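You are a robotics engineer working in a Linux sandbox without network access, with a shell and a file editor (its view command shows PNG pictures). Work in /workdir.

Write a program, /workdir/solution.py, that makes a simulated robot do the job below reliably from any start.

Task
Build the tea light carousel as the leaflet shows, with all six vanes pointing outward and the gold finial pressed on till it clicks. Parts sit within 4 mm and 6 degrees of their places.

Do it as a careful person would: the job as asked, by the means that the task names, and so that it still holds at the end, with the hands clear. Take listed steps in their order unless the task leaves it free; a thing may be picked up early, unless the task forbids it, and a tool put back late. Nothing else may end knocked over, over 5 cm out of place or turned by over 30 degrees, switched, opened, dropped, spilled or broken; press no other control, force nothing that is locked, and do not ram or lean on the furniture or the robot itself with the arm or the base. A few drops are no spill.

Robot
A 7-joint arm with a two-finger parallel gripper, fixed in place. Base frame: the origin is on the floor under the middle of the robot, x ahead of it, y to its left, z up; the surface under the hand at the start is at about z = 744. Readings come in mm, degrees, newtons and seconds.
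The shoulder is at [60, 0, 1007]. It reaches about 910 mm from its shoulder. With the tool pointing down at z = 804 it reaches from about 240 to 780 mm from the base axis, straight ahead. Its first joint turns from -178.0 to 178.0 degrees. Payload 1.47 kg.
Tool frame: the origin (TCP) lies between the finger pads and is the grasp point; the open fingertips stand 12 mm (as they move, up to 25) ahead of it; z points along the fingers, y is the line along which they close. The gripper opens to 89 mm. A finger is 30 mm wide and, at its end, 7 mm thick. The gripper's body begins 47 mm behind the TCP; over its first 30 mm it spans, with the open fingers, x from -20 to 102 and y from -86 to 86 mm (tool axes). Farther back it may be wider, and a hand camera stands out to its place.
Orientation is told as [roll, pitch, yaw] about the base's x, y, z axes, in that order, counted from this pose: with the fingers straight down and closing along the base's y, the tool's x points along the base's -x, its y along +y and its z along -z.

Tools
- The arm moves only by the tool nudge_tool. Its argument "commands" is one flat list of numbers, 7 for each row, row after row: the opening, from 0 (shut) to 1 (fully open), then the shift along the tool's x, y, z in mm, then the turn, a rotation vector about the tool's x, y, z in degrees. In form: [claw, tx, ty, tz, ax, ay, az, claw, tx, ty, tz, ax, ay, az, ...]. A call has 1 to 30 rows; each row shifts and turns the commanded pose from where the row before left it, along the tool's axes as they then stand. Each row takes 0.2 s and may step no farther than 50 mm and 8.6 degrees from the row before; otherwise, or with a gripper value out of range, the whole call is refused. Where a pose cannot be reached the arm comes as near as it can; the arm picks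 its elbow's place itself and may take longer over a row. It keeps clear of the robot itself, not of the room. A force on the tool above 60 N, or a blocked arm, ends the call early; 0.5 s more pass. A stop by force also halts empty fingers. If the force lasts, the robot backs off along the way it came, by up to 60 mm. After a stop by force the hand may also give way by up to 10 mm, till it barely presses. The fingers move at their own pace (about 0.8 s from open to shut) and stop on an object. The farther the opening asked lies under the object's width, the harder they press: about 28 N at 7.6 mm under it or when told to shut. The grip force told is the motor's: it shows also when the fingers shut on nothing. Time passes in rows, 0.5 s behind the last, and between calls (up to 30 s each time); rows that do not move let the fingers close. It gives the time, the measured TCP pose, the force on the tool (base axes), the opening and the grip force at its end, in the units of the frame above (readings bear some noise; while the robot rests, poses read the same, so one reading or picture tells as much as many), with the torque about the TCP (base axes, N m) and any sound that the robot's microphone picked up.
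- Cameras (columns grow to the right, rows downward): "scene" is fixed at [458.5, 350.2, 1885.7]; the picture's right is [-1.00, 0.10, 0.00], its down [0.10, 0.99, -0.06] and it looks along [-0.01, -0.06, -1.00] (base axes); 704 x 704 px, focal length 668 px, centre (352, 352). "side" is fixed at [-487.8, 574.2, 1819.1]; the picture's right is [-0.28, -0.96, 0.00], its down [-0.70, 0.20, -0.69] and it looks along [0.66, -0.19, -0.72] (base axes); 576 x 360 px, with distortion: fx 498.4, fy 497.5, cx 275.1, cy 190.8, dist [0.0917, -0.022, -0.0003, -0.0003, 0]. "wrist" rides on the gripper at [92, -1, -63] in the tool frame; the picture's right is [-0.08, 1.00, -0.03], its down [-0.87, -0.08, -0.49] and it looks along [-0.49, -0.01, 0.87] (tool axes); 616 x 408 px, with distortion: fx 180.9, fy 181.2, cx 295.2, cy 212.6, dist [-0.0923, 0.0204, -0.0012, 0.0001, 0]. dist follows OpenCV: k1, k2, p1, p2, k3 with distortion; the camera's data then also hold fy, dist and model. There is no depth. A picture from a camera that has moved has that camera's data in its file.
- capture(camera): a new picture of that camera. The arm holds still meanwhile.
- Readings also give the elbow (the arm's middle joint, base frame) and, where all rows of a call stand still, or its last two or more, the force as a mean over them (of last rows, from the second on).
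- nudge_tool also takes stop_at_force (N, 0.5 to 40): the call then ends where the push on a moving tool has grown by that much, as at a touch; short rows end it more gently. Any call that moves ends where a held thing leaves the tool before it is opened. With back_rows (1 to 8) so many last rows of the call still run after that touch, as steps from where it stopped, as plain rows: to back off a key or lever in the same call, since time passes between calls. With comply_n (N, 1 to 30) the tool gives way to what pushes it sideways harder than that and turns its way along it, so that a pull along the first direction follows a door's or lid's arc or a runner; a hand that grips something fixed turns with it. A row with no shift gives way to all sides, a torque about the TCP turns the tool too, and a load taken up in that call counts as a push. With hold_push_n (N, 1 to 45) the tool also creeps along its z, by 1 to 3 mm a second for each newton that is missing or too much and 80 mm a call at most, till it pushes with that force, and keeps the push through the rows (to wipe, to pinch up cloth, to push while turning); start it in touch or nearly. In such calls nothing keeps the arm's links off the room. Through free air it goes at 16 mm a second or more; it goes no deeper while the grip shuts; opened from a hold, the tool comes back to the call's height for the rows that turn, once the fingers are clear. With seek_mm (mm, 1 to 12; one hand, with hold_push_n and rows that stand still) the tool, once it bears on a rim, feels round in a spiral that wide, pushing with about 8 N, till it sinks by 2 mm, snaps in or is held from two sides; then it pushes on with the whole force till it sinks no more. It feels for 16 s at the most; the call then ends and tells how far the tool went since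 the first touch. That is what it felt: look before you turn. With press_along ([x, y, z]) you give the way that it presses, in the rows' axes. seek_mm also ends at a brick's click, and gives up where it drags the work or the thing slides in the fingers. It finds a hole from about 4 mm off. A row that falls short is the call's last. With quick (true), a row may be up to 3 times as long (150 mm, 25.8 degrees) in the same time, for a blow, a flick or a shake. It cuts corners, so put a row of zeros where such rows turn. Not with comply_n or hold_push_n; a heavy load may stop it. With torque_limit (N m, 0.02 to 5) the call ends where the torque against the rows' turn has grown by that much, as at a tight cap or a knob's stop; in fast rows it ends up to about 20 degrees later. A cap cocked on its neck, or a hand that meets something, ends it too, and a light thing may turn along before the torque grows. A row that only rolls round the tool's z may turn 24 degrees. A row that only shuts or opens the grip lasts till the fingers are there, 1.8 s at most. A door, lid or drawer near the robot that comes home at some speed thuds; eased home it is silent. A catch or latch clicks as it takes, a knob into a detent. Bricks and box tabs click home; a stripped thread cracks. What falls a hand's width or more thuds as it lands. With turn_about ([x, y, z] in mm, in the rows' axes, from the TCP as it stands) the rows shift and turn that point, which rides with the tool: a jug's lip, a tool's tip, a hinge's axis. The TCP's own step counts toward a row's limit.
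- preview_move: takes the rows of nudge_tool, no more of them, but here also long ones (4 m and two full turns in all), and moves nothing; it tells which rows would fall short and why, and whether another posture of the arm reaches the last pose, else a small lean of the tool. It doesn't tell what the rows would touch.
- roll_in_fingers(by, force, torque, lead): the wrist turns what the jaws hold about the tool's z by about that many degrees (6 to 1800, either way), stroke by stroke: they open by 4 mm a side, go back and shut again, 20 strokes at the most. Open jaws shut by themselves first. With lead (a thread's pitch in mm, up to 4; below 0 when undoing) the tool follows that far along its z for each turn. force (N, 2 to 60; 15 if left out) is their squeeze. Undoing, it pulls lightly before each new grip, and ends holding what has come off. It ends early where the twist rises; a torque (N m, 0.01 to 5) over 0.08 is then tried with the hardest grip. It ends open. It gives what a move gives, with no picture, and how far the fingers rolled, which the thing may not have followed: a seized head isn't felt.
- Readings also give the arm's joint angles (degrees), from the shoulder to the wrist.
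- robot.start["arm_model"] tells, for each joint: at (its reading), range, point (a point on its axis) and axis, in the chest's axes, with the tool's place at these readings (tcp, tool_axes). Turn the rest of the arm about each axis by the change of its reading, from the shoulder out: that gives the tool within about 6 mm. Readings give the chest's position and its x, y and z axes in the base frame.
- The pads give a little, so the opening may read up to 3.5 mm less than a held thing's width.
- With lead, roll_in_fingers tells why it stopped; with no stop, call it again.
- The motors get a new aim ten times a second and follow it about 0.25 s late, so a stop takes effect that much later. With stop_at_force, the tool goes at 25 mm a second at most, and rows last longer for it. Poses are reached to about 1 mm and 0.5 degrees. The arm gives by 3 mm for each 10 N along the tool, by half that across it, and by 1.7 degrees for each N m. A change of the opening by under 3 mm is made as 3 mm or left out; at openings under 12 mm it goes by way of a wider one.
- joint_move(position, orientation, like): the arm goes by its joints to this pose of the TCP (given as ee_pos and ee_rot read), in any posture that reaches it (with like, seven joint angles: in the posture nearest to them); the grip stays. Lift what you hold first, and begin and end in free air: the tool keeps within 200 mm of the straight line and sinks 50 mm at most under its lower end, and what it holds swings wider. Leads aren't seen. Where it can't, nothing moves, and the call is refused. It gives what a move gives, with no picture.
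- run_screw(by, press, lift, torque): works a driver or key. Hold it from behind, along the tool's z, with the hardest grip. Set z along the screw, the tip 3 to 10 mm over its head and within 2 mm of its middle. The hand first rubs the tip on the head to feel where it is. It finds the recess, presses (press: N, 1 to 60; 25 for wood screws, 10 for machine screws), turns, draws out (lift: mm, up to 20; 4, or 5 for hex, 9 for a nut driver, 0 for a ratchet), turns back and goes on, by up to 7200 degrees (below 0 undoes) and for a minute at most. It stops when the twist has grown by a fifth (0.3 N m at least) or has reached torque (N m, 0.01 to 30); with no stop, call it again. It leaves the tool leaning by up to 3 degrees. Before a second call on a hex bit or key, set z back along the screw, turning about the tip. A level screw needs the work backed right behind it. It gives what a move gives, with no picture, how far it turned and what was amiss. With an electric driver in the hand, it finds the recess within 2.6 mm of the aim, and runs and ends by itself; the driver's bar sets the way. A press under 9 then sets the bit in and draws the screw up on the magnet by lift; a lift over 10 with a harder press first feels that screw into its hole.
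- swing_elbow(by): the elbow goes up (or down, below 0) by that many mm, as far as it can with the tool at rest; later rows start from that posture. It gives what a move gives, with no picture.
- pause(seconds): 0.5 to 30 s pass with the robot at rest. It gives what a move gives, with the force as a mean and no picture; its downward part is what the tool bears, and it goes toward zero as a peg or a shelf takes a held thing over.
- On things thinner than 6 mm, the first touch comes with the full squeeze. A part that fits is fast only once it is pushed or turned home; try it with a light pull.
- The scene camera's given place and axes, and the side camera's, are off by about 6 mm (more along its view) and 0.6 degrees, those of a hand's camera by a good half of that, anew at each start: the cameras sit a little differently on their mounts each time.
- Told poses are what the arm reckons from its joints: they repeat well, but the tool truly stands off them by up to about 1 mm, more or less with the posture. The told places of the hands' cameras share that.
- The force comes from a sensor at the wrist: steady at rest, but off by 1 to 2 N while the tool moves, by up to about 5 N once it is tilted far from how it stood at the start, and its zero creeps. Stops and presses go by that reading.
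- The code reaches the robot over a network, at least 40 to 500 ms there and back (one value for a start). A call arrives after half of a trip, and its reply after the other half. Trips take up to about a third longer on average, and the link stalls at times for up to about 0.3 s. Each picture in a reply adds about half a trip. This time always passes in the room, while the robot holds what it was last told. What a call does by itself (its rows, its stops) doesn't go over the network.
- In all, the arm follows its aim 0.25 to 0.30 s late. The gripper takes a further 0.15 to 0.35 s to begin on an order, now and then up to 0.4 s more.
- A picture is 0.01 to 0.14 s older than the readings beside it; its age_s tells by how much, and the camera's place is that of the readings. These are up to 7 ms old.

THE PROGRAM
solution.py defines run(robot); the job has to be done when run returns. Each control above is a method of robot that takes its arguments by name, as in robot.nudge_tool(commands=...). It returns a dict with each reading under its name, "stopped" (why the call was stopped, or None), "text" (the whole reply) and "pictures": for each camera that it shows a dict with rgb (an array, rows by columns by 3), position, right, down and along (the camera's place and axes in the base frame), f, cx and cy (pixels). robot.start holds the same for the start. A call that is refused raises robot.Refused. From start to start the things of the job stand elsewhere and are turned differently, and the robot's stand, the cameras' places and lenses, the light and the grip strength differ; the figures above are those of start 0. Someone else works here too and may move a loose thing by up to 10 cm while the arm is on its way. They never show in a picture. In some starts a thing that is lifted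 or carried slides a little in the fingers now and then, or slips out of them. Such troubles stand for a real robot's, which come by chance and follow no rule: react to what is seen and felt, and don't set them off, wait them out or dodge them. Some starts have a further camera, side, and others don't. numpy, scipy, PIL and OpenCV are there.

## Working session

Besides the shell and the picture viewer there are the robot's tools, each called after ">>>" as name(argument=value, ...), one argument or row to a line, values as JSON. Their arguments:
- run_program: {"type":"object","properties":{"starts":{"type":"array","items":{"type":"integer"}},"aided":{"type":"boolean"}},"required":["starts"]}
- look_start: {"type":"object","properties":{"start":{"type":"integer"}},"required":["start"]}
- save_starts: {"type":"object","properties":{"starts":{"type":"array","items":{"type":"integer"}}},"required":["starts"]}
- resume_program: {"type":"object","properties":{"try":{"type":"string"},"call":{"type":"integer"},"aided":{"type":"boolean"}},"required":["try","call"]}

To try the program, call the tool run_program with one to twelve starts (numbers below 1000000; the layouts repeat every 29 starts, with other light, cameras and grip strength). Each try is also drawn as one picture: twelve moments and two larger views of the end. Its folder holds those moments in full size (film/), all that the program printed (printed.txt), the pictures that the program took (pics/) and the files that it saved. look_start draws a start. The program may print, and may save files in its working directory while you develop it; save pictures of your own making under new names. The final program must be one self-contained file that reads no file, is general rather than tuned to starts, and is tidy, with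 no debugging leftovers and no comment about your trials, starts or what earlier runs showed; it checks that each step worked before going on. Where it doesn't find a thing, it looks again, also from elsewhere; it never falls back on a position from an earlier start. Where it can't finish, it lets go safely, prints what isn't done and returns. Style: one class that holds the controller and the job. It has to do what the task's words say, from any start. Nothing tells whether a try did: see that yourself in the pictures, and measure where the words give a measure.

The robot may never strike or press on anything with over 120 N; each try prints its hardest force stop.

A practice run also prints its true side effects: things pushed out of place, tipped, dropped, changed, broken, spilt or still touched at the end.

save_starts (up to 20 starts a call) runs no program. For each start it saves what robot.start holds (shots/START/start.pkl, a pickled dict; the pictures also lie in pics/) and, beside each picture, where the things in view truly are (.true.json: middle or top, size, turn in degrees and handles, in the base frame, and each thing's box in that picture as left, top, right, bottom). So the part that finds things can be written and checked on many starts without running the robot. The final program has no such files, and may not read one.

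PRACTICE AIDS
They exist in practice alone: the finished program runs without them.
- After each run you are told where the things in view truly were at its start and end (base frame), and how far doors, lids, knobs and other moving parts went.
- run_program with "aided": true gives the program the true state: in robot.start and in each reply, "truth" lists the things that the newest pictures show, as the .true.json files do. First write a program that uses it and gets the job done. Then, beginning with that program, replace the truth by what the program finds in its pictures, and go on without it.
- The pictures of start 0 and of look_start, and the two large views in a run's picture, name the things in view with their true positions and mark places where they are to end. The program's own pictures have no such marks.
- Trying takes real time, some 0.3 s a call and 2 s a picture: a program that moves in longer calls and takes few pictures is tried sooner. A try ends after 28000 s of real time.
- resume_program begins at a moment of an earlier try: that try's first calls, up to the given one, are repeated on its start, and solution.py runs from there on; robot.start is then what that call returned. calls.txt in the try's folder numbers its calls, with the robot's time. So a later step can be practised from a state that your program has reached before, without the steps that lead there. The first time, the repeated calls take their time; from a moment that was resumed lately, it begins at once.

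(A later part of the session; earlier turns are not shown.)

>>> run_program(
  starts=[24,53,82,111,20,49,50,51,52,54,55,56],
)

```text
start 24: the program ran to its end; ended at 1233 s after 640 calls; force stops 0; side effects: none; picture: runs/042_start24/film.png
truly, at the start (base frame, mm): carousel base middle [585.0, -89.0, 766.0], turned -89.0 degrees; tea light middle [409.0, 58.0, 750.0], turned 111.0 degrees; tea light middle [420.0, -325.0, 750.0], turned -28.0 degrees; tea light middle [617.0, -553.0, 750.0], turned -173.0 degrees; tea light middle [395.0, -458.0, 750.0], turned 138.0 degrees; carousel spindle middle [523.0, -290.0, 847.0], turned 127.0 degrees; turntable middle [328.0, 11.0, 756.0], turned 103.0 degrees; fir tree middle [534.0, -386.0, 770.0], turned 10.0 degrees; fir tree middle [750.0, -329.0, 770.0], turned 39.0 degrees; fir tree middle [596.0, -487.0, 770.0], turned -174.0 degrees; fir tree middle [793.0, -474.0, 770.0], turned 154.0 degrees; vane hub middle [314.0, 202.0, 750.0], turned -80.0 degrees; wooden vane middle [543.0, 377.0, 749.0], turned 91.0 degrees; wooden vane middle [390.0, 412.0, 749.0], turned -68.0 degrees; wooden vane middle [298.0, 316.0, 749.0], turned -148.0 degrees; wooden vane middle [634.0, 249.0, 749.0], turned 111.0 degrees
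truly, at the end (base frame, mm): carousel base middle [585.0, -89.0, 766.0], turned -89.0 degrees; tea light middle [645.0, -146.0, 769.0], turned 64.0 degrees; tea light middle [642.0, -30.0, 769.0], turned 25.0 degrees; tea light middle [526.0, -33.0, 769.0], turned 82.0 degrees; tea light middle [529.0, -148.0, 769.0], turned 142.0 degrees; carousel spindle middle [585.0, -89.0, 860.0], turned 76.0 degrees; turntable middle [586.0, -89.0, 814.0], turned -151.0 degrees; fir tree middle [615.0, -73.0, 834.0], turned -8.0 degrees; fir tree middle [569.0, -60.0, 834.0], turned -36.0 degrees; fir tree middle [602.0, -118.0, 834.0], turned 49.0 degrees; fir tree middle [556.0, -105.0, 834.0], turned -12.0 degrees; vane hub middle [586.0, -89.0, 938.0], turned 109.0 degrees; wooden vane middle [629.0, -41.0, 946.0], turned 49.0 degrees; wooden vane middle [565.0, -28.0, 946.0], turned 109.0 degrees; wooden vane middle [607.0, -151.0, 946.0], turned -71.0 degrees; wooden vane middle [650.0, -103.0, 946.0], turned -11.0 degrees

start 53: the program ran to its end; ended at 1251 s after 637 calls; force stops 0; side effects: none; picture: runs/042_start53/film.png
truly, at the start (base frame, mm): carousel base middle [585.0, -89.0, 766.0], turned -89.0 degrees; tea light middle [409.0, 58.0, 750.0], turned 111.0 degrees; tea light middle [420.0, -325.0, 750.0], turned -28.0 degrees; tea light middle [617.0, -553.0, 750.0], turned -173.0 degrees; tea light middle [395.0, -458.0, 750.0], turned 138.0 degrees; carousel spindle middle [523.0, -290.0, 847.0], turned 127.0 degrees; turntable middle [328.0, 11.0, 756.0], turned 103.0 degrees; fir tree middle [534.0, -386.0, 770.0], turned 10.0 degrees; fir tree middle [750.0, -329.0, 770.0], turned 39.0 degrees; fir tree middle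 [596.0, -487.0, 770.0], turned -174.0 degrees; fir tree middle [793.0, -474.0, 770.0], turned 154.0 degrees; vane hub middle [314.0, 202.0, 750.0], turned -80.0 degrees; wooden vane middle [538.0, 379.0, 749.0], turned 92.0 degrees; wooden vane middle [397.0, 412.0, 749.0], turned -71.0 degrees; wooden vane middle [296.0, 316.0, 749.0], turned -150.0 degrees; wooden vane middle [632.0, 249.0, 749.0], turned 107.0 degrees
truly, at the end (base frame, mm): carousel base middle [585.0, -89.0, 766.0], turned -89.0 degrees; tea light middle [645.0, -145.0, 769.0], turned 155.0 degrees; tea light middle [642.0, -29.0, 769.0], turned 50.0 degrees; tea light middle [526.0, -33.0, 769.0], turned -41.0 degrees; tea light middle [528.0, -148.0, 769.0], turned 136.0 degrees; carousel spindle middle [585.0, -89.0, 860.0], turned 64.0 degrees; turntable middle [585.0, -89.0, 814.0], turned -145.0 degrees; fir tree middle [613.0, -70.0, 834.0], turned 26.0 degrees; fir tree middle [566.0, -61.0, 834.0], turned -30.0 degrees; fir tree middle [605.0, -116.0, 834.0], turned 57.0 degrees; fir tree middle [558.0, -108.0, 834.0], turned 72.0 degrees; vane hub middle [585.0, -89.0, 938.0], turned -178.0 degrees; wooden vane middle [620.0, -144.0, 946.0], turned -58.0 degrees; wooden vane middle [555.0, -147.0, 946.0], turned -118.0 degrees; wooden vane middle [616.0, -31.0, 946.0], turned 62.0 degrees; wooden vane middle [651.0, -86.0, 946.0], turned 2.0 degrees

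start 82: the program ran to its end; ended at 1147 s after 646 calls; force stops 0; side effects: none; picture: runs/042_start82/film.png
truly, at the start (base frame, mm): carousel base middle [585.0, -89.0, 766.0], turned -89.0 degrees; tea light middle [409.0, 58.0, 750.0], turned 111.0 degrees; tea light middle [420.0, -325.0, 750.0], turned -28.0 degrees; tea light middle [617.0, -553.0, 750.0], turned -173.0 degrees; tea light middle [395.0, -458.0, 750.0], turned 138.0 degrees; carousel spindle middle [523.0, -290.0, 847.0], turned 127.0 degrees; turntable middle [328.0, 11.0, 756.0], turned 103.0 degrees; fir tree middle [534.0, -386.0, 770.0], turned 10.0 degrees; fir tree middle [750.0, -329.0, 770.0], turned 39.0 degrees; fir tree middle [596.0, -487.0, 770.0], turned -174.0 degrees; fir tree middle [793.0, -474.0, 770.0], turned 154.0 degrees; vane hub middle [314.0, 202.0, 750.0], turned -80.0 degrees; wooden vane middle [543.0, 377.0, 749.0], turned 91.0 degrees; wooden vane middle [393.0, 413.0, 749.0], turned -68.0 degrees; wooden vane middle [298.0, 320.0, 749.0], turned -146.0 degrees; wooden vane middle [641.0, 249.0, 749.0], turned 108.0 degrees
truly, at the end (base frame, mm): carousel base middle [585.0, -89.0, 766.0], turned -89.0 degrees; tea light middle [644.0, -146.0, 769.0], turned 116.0 degrees; tea light middle [642.0, -29.0, 769.0], turned -40.0 degrees; tea light middle [526.0, -32.0, 769.0], turned 143.0 degrees; tea light middle [528.0, -148.0, 769.0], turned 105.0 degrees; carousel spindle middle [585.0, -88.0, 860.0], turned -173.0 degrees; turntable middle [586.0, -89.0, 814.0], turned -148.0 degrees; fir tree middle [614.0, -71.0, 834.0], turned -3.0 degrees; fir tree middle [568.0, -59.0, 834.0], turned 35.0 degrees; fir tree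 middle [603.0, -117.0, 834.0], turned 54.0 degrees; fir tree middle [557.0, -106.0, 834.0], turned 177.0 degrees; vane hub middle [585.0, -88.0, 938.0], turned 166.0 degrees; wooden vane middle [540.0, -135.0, 947.0], turned -134.0 degrees; wooden vane middle [567.0, -25.0, 946.0], turned 106.0 degrees; wooden vane middle [631.0, -40.0, 946.0], turned 46.0 degrees; wooden vane middle [649.0, -103.0, 946.0], turned -14.0 degrees

start 111: the program ran to its end; ended at 1462 s after 653 calls; force stops 0; side effects: none; picture: runs/042_start111/film.png
truly, at the start (base frame, mm): carousel base middle [585.0, -89.0, 766.0], turned -89.0 degrees; tea light middle [409.0, 58.0, 750.0], turned 111.0 degrees; tea light middle [420.0, -325.0, 750.0], turned -28.0 degrees; tea light middle [617.0, -553.0, 750.0], turned -173.0 degrees; tea light middle [395.0, -458.0, 750.0], turned 138.0 degrees; carousel spindle middle [523.0, -290.0, 847.0], turned 127.0 degrees; turntable middle [328.0, 11.0, 756.0], turned 103.0 degrees; fir tree middle [534.0, -386.0, 770.0], turned 10.0 degrees; fir tree middle [750.0, -329.0, 770.0], turned 39.0 degrees; fir tree middle [596.0, -487.0, 770.0], turned -174.0 degrees; fir tree middle [793.0, -474.0, 770.0], turned 154.0 degrees; vane hub middle [314.0, 202.0, 750.0], turned -80.0 degrees; wooden vane middle [541.0, 376.0, 749.0], turned 93.0 degrees; wooden vane middle [396.0, 414.0, 749.0], turned -68.0 degrees; wooden vane middle [298.0, 318.0, 749.0], turned -145.0 degrees; wooden vane middle [635.0, 250.0, 749.0], turned 112.0 degrees
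truly, at the end (base frame, mm): carousel base middle [585.0, -89.0, 766.0], turned -89.0 degrees; tea light middle [644.0, -145.0, 769.0], turned 99.0 degrees; tea light middle [642.0, -29.0, 769.0], turned 1.0 degrees; tea light middle [526.0, -32.0, 769.0], turned -35.0 degrees; tea light middle [528.0, -148.0, 769.0], turned 113.0 degrees; carousel spindle middle [586.0, -89.0, 860.0], turned 92.0 degrees; turntable middle [586.0, -89.0, 814.0], turned 28.0 degrees; fir tree middle [616.0, -73.0, 834.0], turned 144.0 degrees; fir tree middle [570.0, -59.0, 834.0], turned -38.0 degrees; fir tree middle [602.0, -119.0, 834.0], turned 46.0 degrees; fir tree middle [557.0, -104.0, 834.0], turned -12.0 degrees; vane hub middle [587.0, -89.0, 938.0], turned 122.0 degrees; wooden vane middle [557.0, -147.0, 946.0], turned -118.0 degrees; wooden vane middle [618.0, -31.0, 946.0], turned 62.0 degrees; wooden vane middle [552.0, -34.0, 946.0], turned 122.0 degrees; wooden vane middle [652.0, -87.0, 946.0], turned 2.0 degrees

start 20: the program ran to its end; ended at 1300 s after 612 calls; force stops 0; side effects: none; picture: runs/042_start20/film.png
truly, at the start (base frame, mm): carousel base middle [488.0, -60.0, 766.0], turned -86.0 degrees; tea light middle [526.0, 474.0, 750.0], turned 1.0 degrees; tea light middle [538.0, -413.0, 750.0], turned 130.0 degrees; tea light middle [433.0, -245.0, 750.0], turned -176.0 degrees; tea light middle [367.0, -153.0, 750.0], turned 149.0 degrees; carousel spindle middle [555.0, -263.0, 847.0], turned -93.0 degrees; turntable middle [319.0, 185.0, 756.0], turned -129.0 degrees; fir tree middle [310.0, -179.0, 770.0], turned 144.0 degrees; fir tree middle [421.0, -328.0, 770.0], turned -105.0 degrees; fir tree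 middle [592.0, -172.0, 770.0], turned 63.0 degrees; fir tree middle [537.0, -200.0, 770.0], turned 96.0 degrees; vane hub middle [626.0, -485.0, 750.0], turned 133.0 degrees; wooden vane middle [389.0, 494.0, 749.0], turned -100.0 degrees; wooden vane middle [427.0, 330.0, 768.0], turned 27.0 degrees; wooden vane middle [450.0, 284.0, 768.0], turned 27.0 degrees; wooden vane middle [285.0, 358.0, 749.0], turned -57.0 degrees
truly, at the end (base frame, mm): carousel base middle [488.0, -60.0, 766.0], turned -86.0 degrees; tea light middle [427.0, -7.0, 769.0], turned -53.0 degrees; tea light middle [434.0, -122.0, 769.0], turned 122.0 degrees; tea light middle [541.0, 2.0, 769.0], turned -170.0 degrees; tea light middle [550.0, -114.0, 769.0], turned -73.0 degrees; carousel spindle middle [489.0, -60.0, 860.0], turned -40.0 degrees; turntable middle [489.0, -60.0, 813.0], turned -57.0 degrees; fir tree middle [471.0, -32.0, 834.0], turned -35.0 degrees; fir tree middle [461.0, -78.0, 834.0], turned 123.0 degrees; fir tree middle [507.0, -88.0, 834.0], turned -9.0 degrees; fir tree middle [518.0, -42.0, 833.0], turned 98.0 degrees; vane hub middle [489.0, -60.0, 938.0], turned -59.0 degrees; wooden vane middle [554.0, -59.0, 945.0], turned 1.0 degrees; wooden vane middle [523.0, -116.0, 946.0], turned -59.0 degrees; wooden vane middle [520.0, -3.0, 946.0], turned 61.0 degrees; wooden vane middle [424.0, -61.0, 946.0], turned -179.0 degrees

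start 49: the program ran to its end; ended at 1206 s after 653 calls; force stops 0; side effects: none; picture: runs/042_start49/film.png
truly, at the start (base frame, mm): carousel base middle [488.0, -60.0, 766.0], turned -86.0 degrees; tea light middle [526.0, 474.0, 750.0], turned 1.0 degrees; tea light middle [538.0, -413.0, 750.0], turned 130.0 degrees; tea light middle [433.0, -245.0, 750.0], turned -176.0 degrees; tea light middle [367.0, -153.0, 750.0], turned 149.0 degrees; carousel spindle middle [555.0, -263.0, 847.0], turned -93.0 degrees; turntable middle [319.0, 185.0, 756.0], turned -129.0 degrees; fir tree middle [310.0, -179.0, 770.0], turned 144.0 degrees; fir tree middle [421.0, -328.0, 770.0], turned -105.0 degrees; fir tree middle [592.0, -172.0, 770.0], turned 63.0 degrees; fir tree middle [537.0, -200.0, 770.0], turned 96.0 degrees; vane hub middle [626.0, -485.0, 750.0], turned 133.0 degrees; wooden vane middle [386.0, 497.0, 749.0], turned -101.0 degrees; wooden vane middle [427.0, 330.0, 768.0], turned 27.0 degrees; wooden vane middle [450.0, 284.0, 768.0], turned 27.0 degrees; wooden vane middle [283.0, 359.0, 749.0], turned -59.0 degrees
truly, at the end (base frame, mm): carousel base middle [488.0, -60.0, 766.0], turned -86.0 degrees; tea light middle [427.0, -7.0, 769.0], turned 4.0 degrees; tea light middle [434.0, -122.0, 769.0], turned 136.0 degrees; tea light middle [542.0, 1.0, 769.0], turned -172.0 degrees; tea light middle [551.0, -114.0, 769.0], turned -134.0 degrees; carousel spindle middle [488.0, -60.0, 860.0], turned -59.0 degrees; turntable middle [489.0, -60.0, 813.0], turned -57.0 degrees; fir tree middle [470.0, -32.0, 834.0], turned -48.0 degrees; fir tree middle [461.0, -79.0, 834.0], turned -135.0 degrees; fir tree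 middle [517.0, -42.0, 834.0], turned 81.0 degrees; fir tree middle [507.0, -89.0, 834.0], turned -9.0 degrees; vane hub middle [489.0, -61.0, 938.0], turned -72.0 degrees; wooden vane middle [552.0, -75.0, 946.0], turned -12.0 degrees; wooden vane middle [469.0, 2.0, 946.0], turned 108.0 degrees; wooden vane middle [508.0, -123.0, 946.0], turned -72.0 degrees; wooden vane middle [425.0, -46.0, 946.0], turned 168.0 degrees

start 50: the program ran to its end; ended at 1377 s after 667 calls; force stops 0; side effects: none; picture: runs/042_start50/film.png
truly, at the start (base frame, mm): carousel base middle [424.0, 157.0, 757.0], turned -96.0 degrees; tea light middle [336.0, -340.0, 741.0], turned 126.0 degrees; tea light middle [558.0, -288.0, 741.0], turned 79.0 degrees; tea light middle [600.0, 492.0, 741.0], turned 38.0 degrees; tea light middle [741.0, -238.0, 741.0], turned 30.0 degrees; carousel spindle middle [446.0, -85.0, 837.0], turned -108.0 degrees; turntable middle [289.0, 330.0, 746.0], turned 62.0 degrees; fir tree middle [580.0, -233.0, 761.0], turned 168.0 degrees; fir tree middle [626.0, -20.0, 761.0], turned -152.0 degrees; fir tree middle [364.0, 7.0, 761.0], turned 94.0 degrees; fir tree middle [552.0, -119.0, 761.0], turned 159.0 degrees; vane hub middle [335.0, -212.0, 741.0], turned 166.0 degrees; wooden vane middle [544.0, 587.0, 740.0], turned -60.0 degrees; wooden vane middle [661.0, 395.0, 740.0], turned 14.0 degrees; wooden vane middle [259.0, 456.0, 740.0], turned -17.0 degrees; wooden vane middle [451.0, 402.0, 740.0], turned 68.0 degrees
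truly, at the end (base frame, mm): carousel base middle [424.0, 157.0, 757.0], turned -96.0 degrees; tea light middle [487.0, 208.0, 760.0], turned -172.0 degrees; tea light middle [475.0, 93.0, 760.0], turned 77.0 degrees; tea light middle [360.0, 106.0, 760.0], turned 150.0 degrees; tea light middle [373.0, 220.0, 760.0], turned -2.0 degrees; carousel spindle middle [424.0, 157.0, 850.0], turned -136.0 degrees; turntable middle [424.0, 157.0, 804.0], turned -18.0 degrees; fir tree middle [392.0, 167.0, 824.0], turned 80.0 degrees; fir tree middle [414.0, 125.0, 824.0], turned 24.0 degrees; fir tree middle [455.0, 146.0, 824.0], turned 81.0 degrees; fir tree middle [434.0, 189.0, 824.0], turned -109.0 degrees; vane hub middle [424.0, 157.0, 927.0], turned -10.0 degrees; wooden vane middle [446.0, 96.0, 935.0], turned -70.0 degrees; wooden vane middle [487.0, 145.0, 935.0], turned -10.0 degrees; wooden vane middle [360.0, 169.0, 935.0], turned 170.0 degrees; wooden vane middle [382.0, 108.0, 935.0], turned -130.0 degrees

start 51: the program ran to its end; ended at 1160 s after 606 calls; force stops 0; side effects: none; picture: runs/042_start51/film.png
truly, at the start (base frame, mm): carousel base middle [458.0, 245.0, 770.0], turned -63.0 degrees; tea light middle [579.0, -39.0, 754.0], turned -146.0 degrees; tea light middle [152.0, 456.0, 754.0], turned -139.0 degrees; tea light middle [600.0, 329.0, 754.0], turned 44.0 degrees; tea light middle [320.0, 141.0, 754.0], turned 28.0 degrees; carousel spindle middle [568.0, 121.0, 850.0], turned -27.0 degrees; turntable middle [246.0, 368.0, 760.0], turned 27.0 degrees; fir tree middle [844.0, -66.0, 774.0], turned 61.0 degrees; fir tree middle [705.0, 144.0, 774.0], turned -176.0 degrees; fir tree middle [729.0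, -50.0, 774.0], turned -7.0 degrees; fir tree middle [646.0, 81.0, 774.0], turned 113.0 degrees; vane hub middle [691.0, 212.0, 754.0], turned -154.0 degrees; wooden vane middle [376.0, 683.0, 753.0], turned 129.0 degrees; wooden vane middle [478.0, 538.0, 753.0], turned -48.0 degrees; wooden vane middle [215.0, 726.0, 753.0], turned 176.0 degrees; wooden vane middle [149.0, 563.0, 754.0], turned -127.0 degrees
truly, at the end (base frame, mm): carousel base middle [458.0, 245.0, 770.0], turned -63.0 degrees; tea light middle [432.0, 167.0, 773.0], turned 127.0 degrees; tea light middle [381.0, 270.0, 773.0], turned -127.0 degrees; tea light middle [483.0, 322.0, 773.0], turned 98.0 degrees; tea light middle [535.0, 219.0, 773.0], turned 62.0 degrees; carousel spindle middle [458.0, 244.0, 863.0], turned 29.0 degrees; turntable middle [458.0, 245.0, 817.0], turned -109.0 degrees; fir tree middle [447.0, 214.0, 837.0], turned 161.0 degrees; fir tree middle [489.0, 234.0, 837.0], turned 58.0 degrees; fir tree middle [426.0, 255.0, 837.0], turned -100.0 degrees; fir tree middle [468.0, 276.0, 837.0], turned -130.0 degrees; vane hub middle [458.0, 244.0, 940.0], turned -95.0 degrees; wooden vane middle [516.0, 271.0, 948.0], turned 25.0 degrees; wooden vane middle [399.0, 217.0, 948.0], turned -155.0 degrees; wooden vane middle [405.0, 281.0, 948.0], turned 145.0 degrees; wooden vane middle [452.0, 180.0, 947.0], turned -95.0 degrees

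start 52: the program ran to its end; ended at 1320 s after 634 calls; force stops 0; side effects: none; picture: runs/042_start52/film.png
truly, at the start (base frame, mm): carousel base middle [559.0, -5.0, 759.0], turned 84.0 degrees; tea light middle [617.0, -225.0, 742.0], turned -159.0 degrees; tea light middle [490.0, -335.0, 742.0], turned -178.0 degrees; tea light middle [303.0, 50.0, 742.0], turned 102.0 degrees; tea light middle [415.0, -154.0, 742.0], turned 82.0 degrees; carousel spindle middle [503.0, -233.0, 842.0], turned 85.0 degrees; turntable middle [351.0, 160.0, 748.0], turned 132.0 degrees; fir tree middle [330.0, -83.0, 763.0], turned 147.0 degrees; fir tree middle [633.0, -308.0, 763.0], turned -149.0 degrees; fir tree middle [405.0, -220.0, 763.0], turned 48.0 degrees; fir tree middle [338.0, -248.0, 763.0], turned 80.0 degrees; vane hub middle [273.0, 360.0, 742.0], turned 146.0 degrees; wooden vane middle [597.0, 486.0, 741.0], turned 31.0 degrees; wooden vane middle [503.0, 366.0, 761.0], turned 20.0 degrees; wooden vane middle [735.0, 341.0, 741.0], turned -3.0 degrees; wooden vane middle [371.0, 447.0, 741.0], turned 99.0 degrees
truly, at the end (base frame, mm): carousel base middle [559.0, -5.0, 759.0], turned 84.0 degrees; tea light middle [494.0, -59.0, 762.0], turned -136.0 degrees; tea light middle [506.0, 60.0, 762.0], turned -152.0 degrees; tea light middle [624.0, 49.0, 762.0], turned 110.0 degrees; tea light middle [612.0, -71.0, 762.0], turned 138.0 degrees; carousel spindle middle [559.0, -5.0, 856.0], turned 129.0 degrees; turntable middle [560.0, -5.0, 808.0], turned 128.0 degrees; fir tree middle [587.0, 16.0, 829.0], turned 140.0 degrees; fir tree middle [533.0, -26.0, 829.0], turned -21.0 degrees; fir tree middle [539.0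, 22.0, 829.0], turned -124.0 degrees; fir tree middle [581.0, -32.0, 829.0], turned -20.0 degrees; vane hub middle [560.0, -5.0, 936.0], turned -23.0 degrees; wooden vane middle [498.0, 22.0, 944.0], turned 157.0 degrees; wooden vane middle [568.0, -72.0, 944.0], turned -83.0 degrees; wooden vane middle [614.0, 36.0, 944.0], turned 37.0 degrees; wooden vane middle [506.0, -45.0, 945.0], turned -143.0 degrees

start 54: the program ran to its end; ended at 1050 s after 588 calls; force stops 0; side effects: none; picture: runs/042_start54/film.png
truly, at the start (base frame, mm): carousel base middle [495.0, -3.0, 770.0], turned 31.0 degrees; tea light middle [261.0, 102.0, 753.0], turned -87.0 degrees; tea light middle [632.0, -192.0, 753.0], turned -177.0 degrees; tea light middle [489.0, -344.0, 753.0], turned -103.0 degrees; tea light middle [320.0, -76.0, 753.0], turned -122.0 degrees; carousel spindle middle [562.0, -186.0, 853.0], turned -152.0 degrees; turntable middle [316.0, 249.0, 759.0], turned -31.0 degrees; fir tree middle [358.0, -409.0, 774.0], turned -118.0 degrees; fir tree middle [654.0, 5.0, 774.0], turned 178.0 degrees; fir tree middle [471.0, -243.0, 774.0], turned 32.0 degrees; fir tree middle [693.0, -360.0, 774.0], turned 49.0 degrees; vane hub middle [293.0, 343.0, 753.0], turned -58.0 degrees; wooden vane middle [489.0, 487.0, 752.0], turned -75.0 degrees; wooden vane middle [358.0, 503.0, 752.0], turned 114.0 degrees; wooden vane middle [476.0, 323.0, 772.0], turned 1.0 degrees; wooden vane middle [578.0, 410.0, 752.0], turned 88.0 degrees
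truly, at the end (base frame, mm): carousel base middle [495.0, -3.0, 770.0], turned 31.0 degrees; tea light middle [576.0, -24.0, 773.0], turned -74.0 degrees; tea light middle [413.0, 17.0, 773.0], turned -163.0 degrees; tea light middle [473.0, -84.0, 773.0], turned -130.0 degrees; tea light middle [516.0, 79.0, 773.0], turned -107.0 degrees; carousel spindle middle [494.0, -3.0, 866.0], turned -172.0 degrees; turntable middle [495.0, -3.0, 818.0], turned -135.0 degrees; fir tree middle [471.0, -27.0, 839.0], turned 152.0 degrees; fir tree middle [519.0, 22.0, 839.0], turned -79.0 degrees; fir tree middle [519.0, -27.0, 839.0], turned 0.0 degrees; fir tree middle [470.0, 21.0, 839.0], turned -24.0 degrees; vane hub middle [495.0, -3.0, 946.0], turned 163.0 degrees; wooden vane middle [431.0, 16.0, 954.0], turned 163.0 degrees; wooden vane middle [510.0, -68.0, 954.0], turned -77.0 degrees; wooden vane middle [446.0, -49.0, 954.0], turned -137.0 degrees; wooden vane middle [543.0, 43.0, 954.0], turned 43.0 degrees

start 55: the program ran to its end; ended at 1583 s after 865 calls; force stops 0; side effects: none; picture: runs/042_start55/film.png
truly, at the start (base frame, mm): carousel base middle [514.0, 358.0, 759.0], turned -36.0 degrees; tea light middle [466.0, 179.0, 742.0], turned -68.0 degrees; tea light middle [556.0, 201.0, 742.0], turned 52.0 degrees; tea light middle [138.0, 382.0, 742.0], turned 40.0 degrees; tea light middle [533.0, 88.0, 742.0], turned -6.0 degrees; carousel spindle middle [674.0, 228.0, 838.0], turned -93.0 degrees; turntable middle [330.0, 228.0, 748.0], turned 151.0 degrees; fir tree middle [776.0, 306.0, 762.0], turned -119.0 degrees; fir tree middle [733.0, -11.0, 762.0], turned 176.0 degrees; fir tree middle [661.0,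 111.0, 762.0], turned 83.0 degrees; fir tree middle [596.0, 50.0, 762.0], turned 112.0 degrees; vane hub middle [783.0, 122.0, 742.0], turned 52.0 degrees; wooden vane middle [50.0, 539.0, 742.0], turned 14.0 degrees; wooden vane middle [338.0, 769.0, 742.0], turned -119.0 degrees; wooden vane middle [167.0, 736.0, 742.0], turned 146.0 degrees; wooden vane middle [247.0, 424.0, 742.0], turned 38.0 degrees
truly, at the end (base frame, mm): carousel base middle [514.0, 358.0, 759.0], turned -36.0 degrees; tea light middle [528.0, 278.0, 762.0], turned -70.0 degrees; tea light middle [594.0, 372.0, 762.0], turned 91.0 degrees; tea light middle [501.0, 438.0, 762.0], turned 54.0 degrees; tea light middle [434.0, 345.0, 762.0], turned 29.0 degrees; carousel spindle middle [515.0, 359.0, 852.0], turned -139.0 degrees; turntable middle [515.0, 358.0, 805.0], turned 81.0 degrees; fir tree middle [510.0, 326.0, 826.0], turned -37.0 degrees; fir tree middle [482.0, 364.0, 826.0], turned 163.0 degrees; fir tree middle [520.0, 392.0, 825.0], turned -94.0 degrees; fir tree middle [548.0, 354.0, 825.0], turned -178.0 degrees; vane hub middle [516.0, 359.0, 929.0], turned 121.0 degrees; wooden vane middle [483.0, 414.0, 937.0], turned 121.0 degrees; wooden vane middle [550.0, 304.0, 936.0], turned -59.0 degrees; wooden vane middle [466.0, 771.0, 742.0], turned -172.0 degrees; wooden vane middle [548.0, 416.0, 935.0], turned 61.0 degrees

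start 56: the program ran to its end; ended at 1237 s after 653 calls; force stops 0; side effects: none; picture: runs/042_start56/film.png
truly, at the start (base frame, mm): carousel base middle [555.0, 281.0, 768.0], turned 41.0 degrees; tea light middle [740.0, 159.0, 752.0], turned -168.0 degrees; tea light middle [704.0, -116.0, 752.0], turned -141.0 degrees; tea light middle [765.0, -80.0, 752.0], turned -31.0 degrees; tea light middle [566.0, 9.0, 752.0], turned 44.0 degrees; carousel spindle middle [678.0, 42.0, 848.0], turned -109.0 degrees; turntable middle [281.0, 239.0, 758.0], turned -153.0 degrees; fir tree middle [802.0, 113.0, 772.0], turned 89.0 degrees; fir tree middle [479.0, 8.0, 772.0], turned -22.0 degrees; fir tree middle [529.0, -36.0, 772.0], turned -120.0 degrees; fir tree middle [664.0, 146.0, 772.0], turned -29.0 degrees; vane hub middle [225.0, 317.0, 752.0], turned -71.0 degrees; wooden vane middle [441.0, 560.0, 751.0], turned -99.0 degrees; wooden vane middle [169.0, 630.0, 751.0], turned 30.0 degrees; wooden vane middle [91.0, 430.0, 751.0], turned -159.0 degrees; wooden vane middle [258.0, 404.0, 751.0], turned -63.0 degrees
truly, at the end (base frame, mm): carousel base middle [555.0, 281.0, 768.0], turned 41.0 degrees; tea light middle [550.0, 200.0, 771.0], turned -171.0 degrees; tea light middle [560.0, 363.0, 771.0], turned -84.0 degrees; tea light middle [474.0, 287.0, 771.0], turned -35.0 degrees; tea light middle [635.0, 275.0, 771.0], turned 128.0 degrees; carousel spindle middle [556.0, 281.0, 862.0], turned -27.0 degrees; turntable middle [556.0, 281.0, 815.0], turned -21.0 degrees; fir tree middle [544.0, 250.0, 836.0], turned -163.0 degrees; fir tree middle [568.0, 312.0, 835.0], turned 109.0 degrees; fir tree middle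 [525.0, 293.0, 836.0], turned -36.0 degrees; fir tree middle [587.0, 269.0, 835.0], turned -123.0 degrees; vane hub middle [556.0, 282.0, 939.0], turned -36.0 degrees; wooden vane middle [563.0, 346.0, 946.0], turned 84.0 degrees; wooden vane middle [549.0, 217.0, 947.0], turned -96.0 degrees; wooden vane middle [504.0, 320.0, 947.0], turned 144.0 degrees; wooden vane middle [497.0, 255.0, 947.0], turned -156.0 degrees
```

```bash
cd /workdir && dev/q 042 | cut -c1-170 | head -150
```

```text
## 042_start111
tree 303 PD; tree 332 feel False off [ 0.66 -0.5 6.48] F [-0.6, 0.5, 0.7]
vane vane (5 to go): a vane is not where it was seen.
vane 608 lean [ 3.43 -2.36 188.52]
vane 622 lean [ 3.14 -1.11 188.55]
vane 636 lean [ 2.11 -2.12 188.35]
vane 650 lean [ 1.71 -0.76 188.62]
vane END None cpu 191 real 1546
## 042_start20
tree 307 feel False off [ 0.17 -0.13 6.67] F [0.8, 0.7, -0.5]
fini 354 PD; vane 409 PD; vane 595 lean [ 3.02 -0.66 187.66]
vane 609 lean [ 0.66 0.1 187.83]
vane END None cpu 176 real 1422
## 042_start24
tea 149 feel False off [0.31 0.19 3.52] F [0.0, -0.1, -0.6]
tree 318 PD; vane 465 PD; vane 623 lean [ 2.32 -0.89 187.93]
vane 637 lean [ 0.18 -0.53 188.08]
vane END None cpu 174 real 1401
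## 042_start49
tree tree (4 to go): a tree is not where it was seen.
fini 384 PD; vane 435 PD; vane 508 PD; vane 636 lean [ 2.07 -0.41 187.69]
vane 650 lean [ 0.31 -0.43 187.4 ]
vane END None cpu 199 real 1403
## 042_start50
fini 387 seat 0.61 [ 0.35 -0.07 2.23] [ 0.13 -0.09 -2.02]
vane 403 PD; vane 407 feel False off [ 0.38 -0.19 8.03] F [0.0, -0.4, 0.0]
vane 423 PD; vane 470 PD; vane 476 feel False off [0.74 0.77 3.75] F [0.7, 0.6, -0.3]
vane 492 PD; vane 504 recognise vane {} True 0.91 [559. 59. 751.] [9.95 7.98 0.08] 0.86
vane 580 feel False off [0.61 0.34 5.03] F [-0.3, 0.0, -0.1]
vane 650 lean [ 2.7 0.86 186.6 ]
vane 664 lean [ 0.17 -0.27 186.53]
vane END None cpu 199 real 1506
## 042_start51
tree 313 feel False off [0.1 0.3 7.04] F [0.4, -0.3, 0.5]
vane 462 PD; vane 589 lean [ 2.43 1.83 185.72]
vane 603 lean [ 0.1 -0.64 185.43]
vane END None cpu 178 real 1361
## 042_start52
vane 426 PD; vane 447 PD; vane vane (3 to go): a vane is not where it was seen.
vane 617 lean [ 3.28 0.43 193.17]
vane 631 lean [ 0.99 0.55 193.2 ]
vane END None cpu 184 real 1463
## 042_start53
tea tea light (4 to go): a tea light is not where it was seen.
tree 317 PD; vane 463 PD; vane 620 lean [ 2.46 -1.27 188.13]
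vane 634 lean [ -0.04 -0.09 187.86]
vane END None cpu 182 real 1410
## 042_start54
vane 442 PD; vane 571 lean [ 3.23 -1.41 192.76]
vane 585 lean [ 0.3 0.15 192.7 ]
vane END None cpu 160 real 1245
## 042_start55
tree  ! 264 left the tool ['heard: thud'] [0.0, -0.4, 0.0]
hub 359 seat 0.63 [0.46 0.33 0.02] [-0.16 0.57 -8.31]
fini 370 PD; vane 426 PD; vane  ! 448 left the tool [] [0.3, -0.3, -0.4]
vane  ! 475 left the tool ['heard: thud'] [0.2, -0.2, 0.1]
vane 524 DRAG [509.86 776.57 753.49]
vane vane (5 to go): the vane cannot be reached.
vane 538 DRAG [509.87 776.69 753.49]
vane vane (5 to go): the vane cannot be reached.
vane 580 DRAG [509.88 776.52 753.49]
vane vane (4 to go): the vane cannot be reached.
vane 594 DRAG [509.82 776.57 753.48]
vane vane (4 to go): the vane cannot be reached.
vane 636 DRAG [509.88 776.54 753.48]
vane vane (3 to go): the vane cannot be reached.
vane 650 DRAG [509.86 776.55 753.48]
vane vane (3 to go): the vane cannot be reached.
vane 690 DRAG [509.82 776.56 753.49]
vane vane (2 to go): the vane cannot be reached.
vane 704 DRAG [509.73 776.64 753.5 ]
vane vane (2 to go): the vane cannot be reached.
vane 747 DRAG [509.8 776.53 753.49]
vane vane (1 to go): the vane cannot be reached.
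vane 761 DRAG [509.76 776.54 753.49]
vane vane (1 to go): the vane cannot be reached.
vane 775 DRAG [509.87 776.52 753.48]
vane vane (1 to go): the vane cannot be reached.
vane 789 DRAG [509.83 776.5 753.52]
vane vane (1 to go): the vane cannot be reached.
vane 803 DRAG [509.72 776.54 753.5 ]
vane vane (1 to go): the vane cannot be reached.
vane 817 DRAG [509.89 776.6 753.5 ]
vane vane (1 to go): the vane cannot be reached.
vane 831 DRAG [509.8 776.37 753.53]
vane vane (1 to go): the vane cannot be reached.
vane 845 DRAG [509.69 776.61 753.55]
vane vane (1 to go): the vane cannot be reached.
vane 859 DRAG [509.96 776.63 753.55]
vane vane (1 to go): the vane cannot be reached.
vane Not done: vane (1 to go) and the steps after it.
vane END vane (1 to go) cpu 243 real 1652
## 042_start56
hub  ! 339 left the tool [] [0.1, -0.5, -0.3]
hub hub (1 to go): the arm did not get through (left the tool; the commanded pose is now the measured one).
vane 451 PD; vane 557 PD; vane 623 lean [ 0.77 3.5 186.59]
vane 636 lean [ 2.13 1.86 186.63]
vane 650 lean [ 1.39 1.14 186.45]
vane END None cpu 188 real 1424
## 042_start82
tea tea light (1 to go): a tea light is not where it was seen.
tree  ! 287 left the tool [] [0.0, 0.0, -0.1]
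tree 338 PD; vane 488 PD; vane 643 lean [ 0.61 1.07 188.35]
vane END None cpu 183 real 1367
```

```bash
cd /workdir && grep -n "===== vane" runs/042_start55/printed.txt | head -3; cat dev/w
```

```text
206:414 745s ===== vane
217:432 783s ===== vane
230:457 826s ===== vane
#!/usr/bin/env python3
# w run start from to : prints between call numbers
import sys,re,glob
r,s,a,b=sys.argv[1:5];n=0
for l in open(glob.glob(f'/workdir/runs/{int(r):03d}_start{s}')[0]+'/printed.txt'):
    m=re.match(r'(?:  ! )?(\d+) ',l);n=int(m.group(1)) if m else n
    if int(a)<=n<=int(b) and l.strip() and 'touch []' not in l: print(re.sub(r'^(\d+) \d+s',r'\1',re.sub(' +',' ',l.strip()))[:160])
```

```bash
cd /workdir && dev/w 42 55 414 540; dev/x "
R=Run((42,55));print([(n,e['cam'][0],e['by']) for n,e in R.L.items() if 410<n<530])"
```

```text
414 ===== vane
414 plan True inf cpu 0.1
414 plan False 17.06 az 63 z [ 0.3 0.53 -0.79] gc 9.6 cpu 0.4
420 recognise vane {} True 1.005 [360. 808. 754.] [ 0.79 -2. 1.92] 0.86
420 plan True inf cpu 0.0
420 plan False 28.63 az 61 z [ 0.34 0.62 -0.71] gc 23.7 SWING 0 cpu 0.3
423 feel True off [0.28 0.1 0.5 ] F [0.2, -0.8, -0.1]
424 fingers 0.0 10.5 28.1 F [-0.6, -2.2, 3.5]
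426 PUTDOWN
430 feel True off [-0.4 -0.54 -0.23] F [0.1, -0.1, 0.1]
431 fingers 44.5 44.5 0.1 F [0.1, 0.0, 0.3]
432 ===== vane
432 plan True 10.08 az 154 z [ 0.28 0.59 -0.76] gc 2.2 cpu 1.2
440 recognise vane {} True 1.05 [203. 710. 754.] [-0.6 -2.32 1.92] 0.86
440 plan True 5.0 az 146 z [ 0.35 0.24 -0.91] gc 2.8 cpu 2.3
442 recognise vane {} True 1.05 [203. 710. 754.] [0.02 0.01 0.01] 0.86
442 plan True 4.93 az 146 z [ 0.35 0.24 -0.91] gc 2.8 cpu 2.6
445 feel True off [-0.23 0.1 0.26] F [0.3, -0.4, 0.0]
446 fingers 0.0 10.5 28.0 F [0.3, -0.4, 0.0]
447 inhand False [0.28 0.41 0.32] [-2.88 0.6 0.09]
! 448 stopped in row 6: the held thing left the tool [] [0.3, -0.3, -0.4]
vane (6 to go): the vane left the fingers.
452 feel True off [-0.32 -0.07 0.12] F [0.2, -0.3, -0.4]
457 survey {}
457 ===== vane
457 plan True inf cpu 0.8
457 plan False 6.92 az 142 z [ 0.28 0.39 -0.88] gc 3.0 cpu 0.5
465 recognise vane {} True 1.1 [201. 704. 754.] [-0.28 -1.57 1.92] 0.86
465 plan True 5.02 az 137 z [ 0.38 0.18 -0.91] gc 2.8 cpu 2.3
468 recognise vane {} True 1.07 [201. 704. 753.] [-0.06 0.01 -0.02] 0.86
468 plan True 4.98 az 137 z [ 0.38 0.18 -0.91] gc 2.8 cpu 2.5
471 feel True off [-0.04 0.13 0.16] F [0.5, -0.5, -0.3]
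472 fingers 0.0 10.5 27.6 F [0.4, -0.5, -0.1]
473 inhand False [-0.07 0.38 0.31] [-3.44 0.64 0.34]
! 475 stopped in row 14: the held thing left the tool ['heard: thud'] [0.2, -0.2, 0.1]
vane (6 to go): the vane left the fingers.
479 feel True off [ 0.12 0.39 -0.88] F [0.4, 0.0, -0.3]
483 survey {}
483 ===== vane
483 plan True 6.88 az -99 z [-0.36 0.22 -0.91] gc 2.8 cpu 0.8
491 recognise vane {} True 1.08 [322. 653. 753.] [ 0.11 -1.32 -0.01] 0.86
491 plan True 6.71 az -103 z [-0.33 0.38 -0.86] gc 2.9 cpu 0.7
494 recognise vane {} True 1.09 [322. 653. 753.] [-0.03 0.08 0. ] 0.86
494 plan True 6.69 az -99 z [-0.36 0.22 -0.91] gc 2.8 cpu 0.7
499 feel True off [ 0.56 0.05 -0.36] F [0.5, -0.2, -0.1]
500 fingers 0.0 10.8 27.8 F [0.6, -0.2, -0.2]
501 inhand False [0.12 0.7 0.03] [-3.95 0.31 0.16]
508 bearer [ 0.9 -0.25 0.84] [0.24 0.05 0.11] tilt [-0.05 0.03] [0.75 0.77]
510 feel True off [ 0.56 -0.18 0.42] F [0.3, -0.1, 0.0]
511 bearer [ 0.08 -0.12 -0.05] [-0.13 -0.1 0.25] tilt [-0.15 0.16] [0.74 0.77 0.84]
512 feel True off [ 0.56 -0.47 1.48] F [0.5, 0.1, 1.9]
513 fingers 16.44 16.5 0.1 F [0.4, -0.1, -0.1]
518 bearer [ 2.14 0.02 -0.09] [-0.03 0.98 -0.2 ] tilt [0.83 0.2 ] [0.77 0.74]
518 seat 0.83 [ 0.44 0.15 -0.32] [-0.34 3.89 -0.09]
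518 ===== vane
518 plan True inf cpu 0.0
518 plan False inf cpu 0.3
524 recognise vane {} True 1.09 [510. 777. 753.] [ 0.4 -3.52 1.91] 0.86
524 plan True inf cpu 0.0
524 plan False inf cpu 0.3
524 DRAG [509.86 776.57 753.49]
vane (5 to go): the vane cannot be reached.
525 feel True off [ 0.39 -0.17 -1.15] F [0.2, -0.4, -0.6]
530 survey {}
530 ===== vane
530 plan True inf cpu 0.0
530 plan False inf cpu 0.2
538 recognise vane {} True 1.08 [510. 777. 753.] [0.01 0.11 0. ] 0.86
538 plan True inf cpu 0.0
538 plan False inf cpu 0.3
538 DRAG [509.87 776.69 753.49]
vane (5 to go): the vane cannot be reached.
539 feel True off [ 0.6 -0.65 -1.48] F [0.4, -0.3, -0.5]
[(417, 'w', 'look_from_beside'), (420, 'w', 'approach'), (422, 'w', 'grip'), (425, 'w', 'look_at_hold'), (437, 'w', 'look_from_beside'), (440, 'w', 'approach'), (442, 'w', 'approach'), (444, 'w', 'grip'), (447, 'w', 'look_at_hold'), (457, 's', 'overviews'), (462, 'w', 'look_from_beside'), (465, 'w', 'approach'), (468, 'w', 'approach'), (470, 'w', 'grip'), (473, 'w', 'look_at_hold'), (483, 's', 'overviews'), (488, 'w', 'look_from_beside'), (491, 'w', 'approach'), (494, 'w', 'approach'), (498, 'w', 'grip'), (501, 'w', 'look_at_hold'), (506, 'w', 'look_at_hold'), (508, 'w', 'look_at_hold'), (511, 'w', 'look_at_hold'), (515, 'w', 'check_seat'), (518, 'w', 'look_from_beside'), (521, 'w', 'look_from_beside'), (524, 'w', 'approach')]
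```

```bash
cd /workdir && dev/x "
R=Run((42,55))
j,v=R.at(473,'after');print('tool473',j.tool.p,j.tool.R[:,2],j.joints)
j.aim=j.aim.raised(45);j.tool=j.aim;j.joints=j.arm.solve(j.aim.p,j.aim.R,j.joints)[0][0]
held_as=j.grasp._replace(pose=j.in_hand.inv(),short=j.grasp.short+1)
c,slot,pl=j.plan_placing('vane',held_as,least=0.1)
up,ac,dn=j.route(pl.raised(53))
rows=[p for p,_ in up]+[p for p,_ in ac[2::2]]
for i,p in enumerate(rows): print(i+1,p.p.round(),round(np.hypot(p.p[0]-60,p.p[1])),(p@j.in_hand)([50,0,0]).round())
j2,v=R.at(483,'after')
a=overlay(v,[(t.kind.shape,t.pose) for t in j2.things],v.project(np.array([420,560,750.])),190,760)
k=2;c=v.project(np.array([420,560,750.]))
for i,p in enumerate(rows):
    q=((v.project(p.p*[1,1,0]+j.level*UP)-c)*k+380).astype(int);cv2.circle(a,q.tolist(),4 if i==13 else 2,(0,255,255),-1)
j3,v=R.at(524,'after')
b=overlay(v,[(t.kind.shape,t.pose) for t in j3.things],v.size/2,230,760)
cv2.imwrite('v/a.png',np.hstack([a,b]))
"
```

```text
tool473 [180.89 707.65 775.35] [ 0.39  0.19 -0.9 ] [ 95.7  55.6 -15.5  72.9 -15.5  41.3 -40.3]
1 [181. 707. 820.] 718 [165. 738. 791.]
2 [181. 707. 858.] 718 [165. 738. 828.]
3 [181. 707. 895.] 718 [165. 738. 866.]
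4 [181. 707. 933.] 718 [165. 738. 903.]
5 [181. 707. 970.] 718 [165. 738. 941.]
6 [ 181.  707. 1008.] 718 [165. 738. 979.]
7 [ 181.  707. 1046.] 718 [ 165.  738. 1016.]
8 [ 219.  692. 1044.] 710 [ 204.  725. 1015.]
9 [ 255.  676. 1042.] 703 [ 242.  709. 1014.]
10 [ 289.  657. 1040.] 696 [ 279.  692. 1013.]
11 [ 321.  637. 1039.] 688 [ 313.  673. 1012.]
12 [ 351.  616. 1038.] 681 [ 346.  652. 1011.]
13 [ 379.  593. 1038.] 673 [ 376.  630. 1011.]
14 [ 405.  569. 1037.] 666 [ 405.  607. 1011.]
15 [ 428.  545. 1038.] 658 [ 432.  582. 1012.]
16 [ 450.  519. 1038.] 650 [ 457.  556. 1012.]
17 [ 471.  493. 1039.] 642 [ 479.  530. 1013.]
18 [ 489.  467. 1040.] 634 [ 500.  503. 1014.]
19 [ 505.  440. 1042.] 626 [ 519.  475. 1016.]
20 [ 519.  413. 1044.] 618 [ 535.  447. 1017.]
21 [ 532.  386. 1046.] 609 [ 550.  418. 1019.]
```

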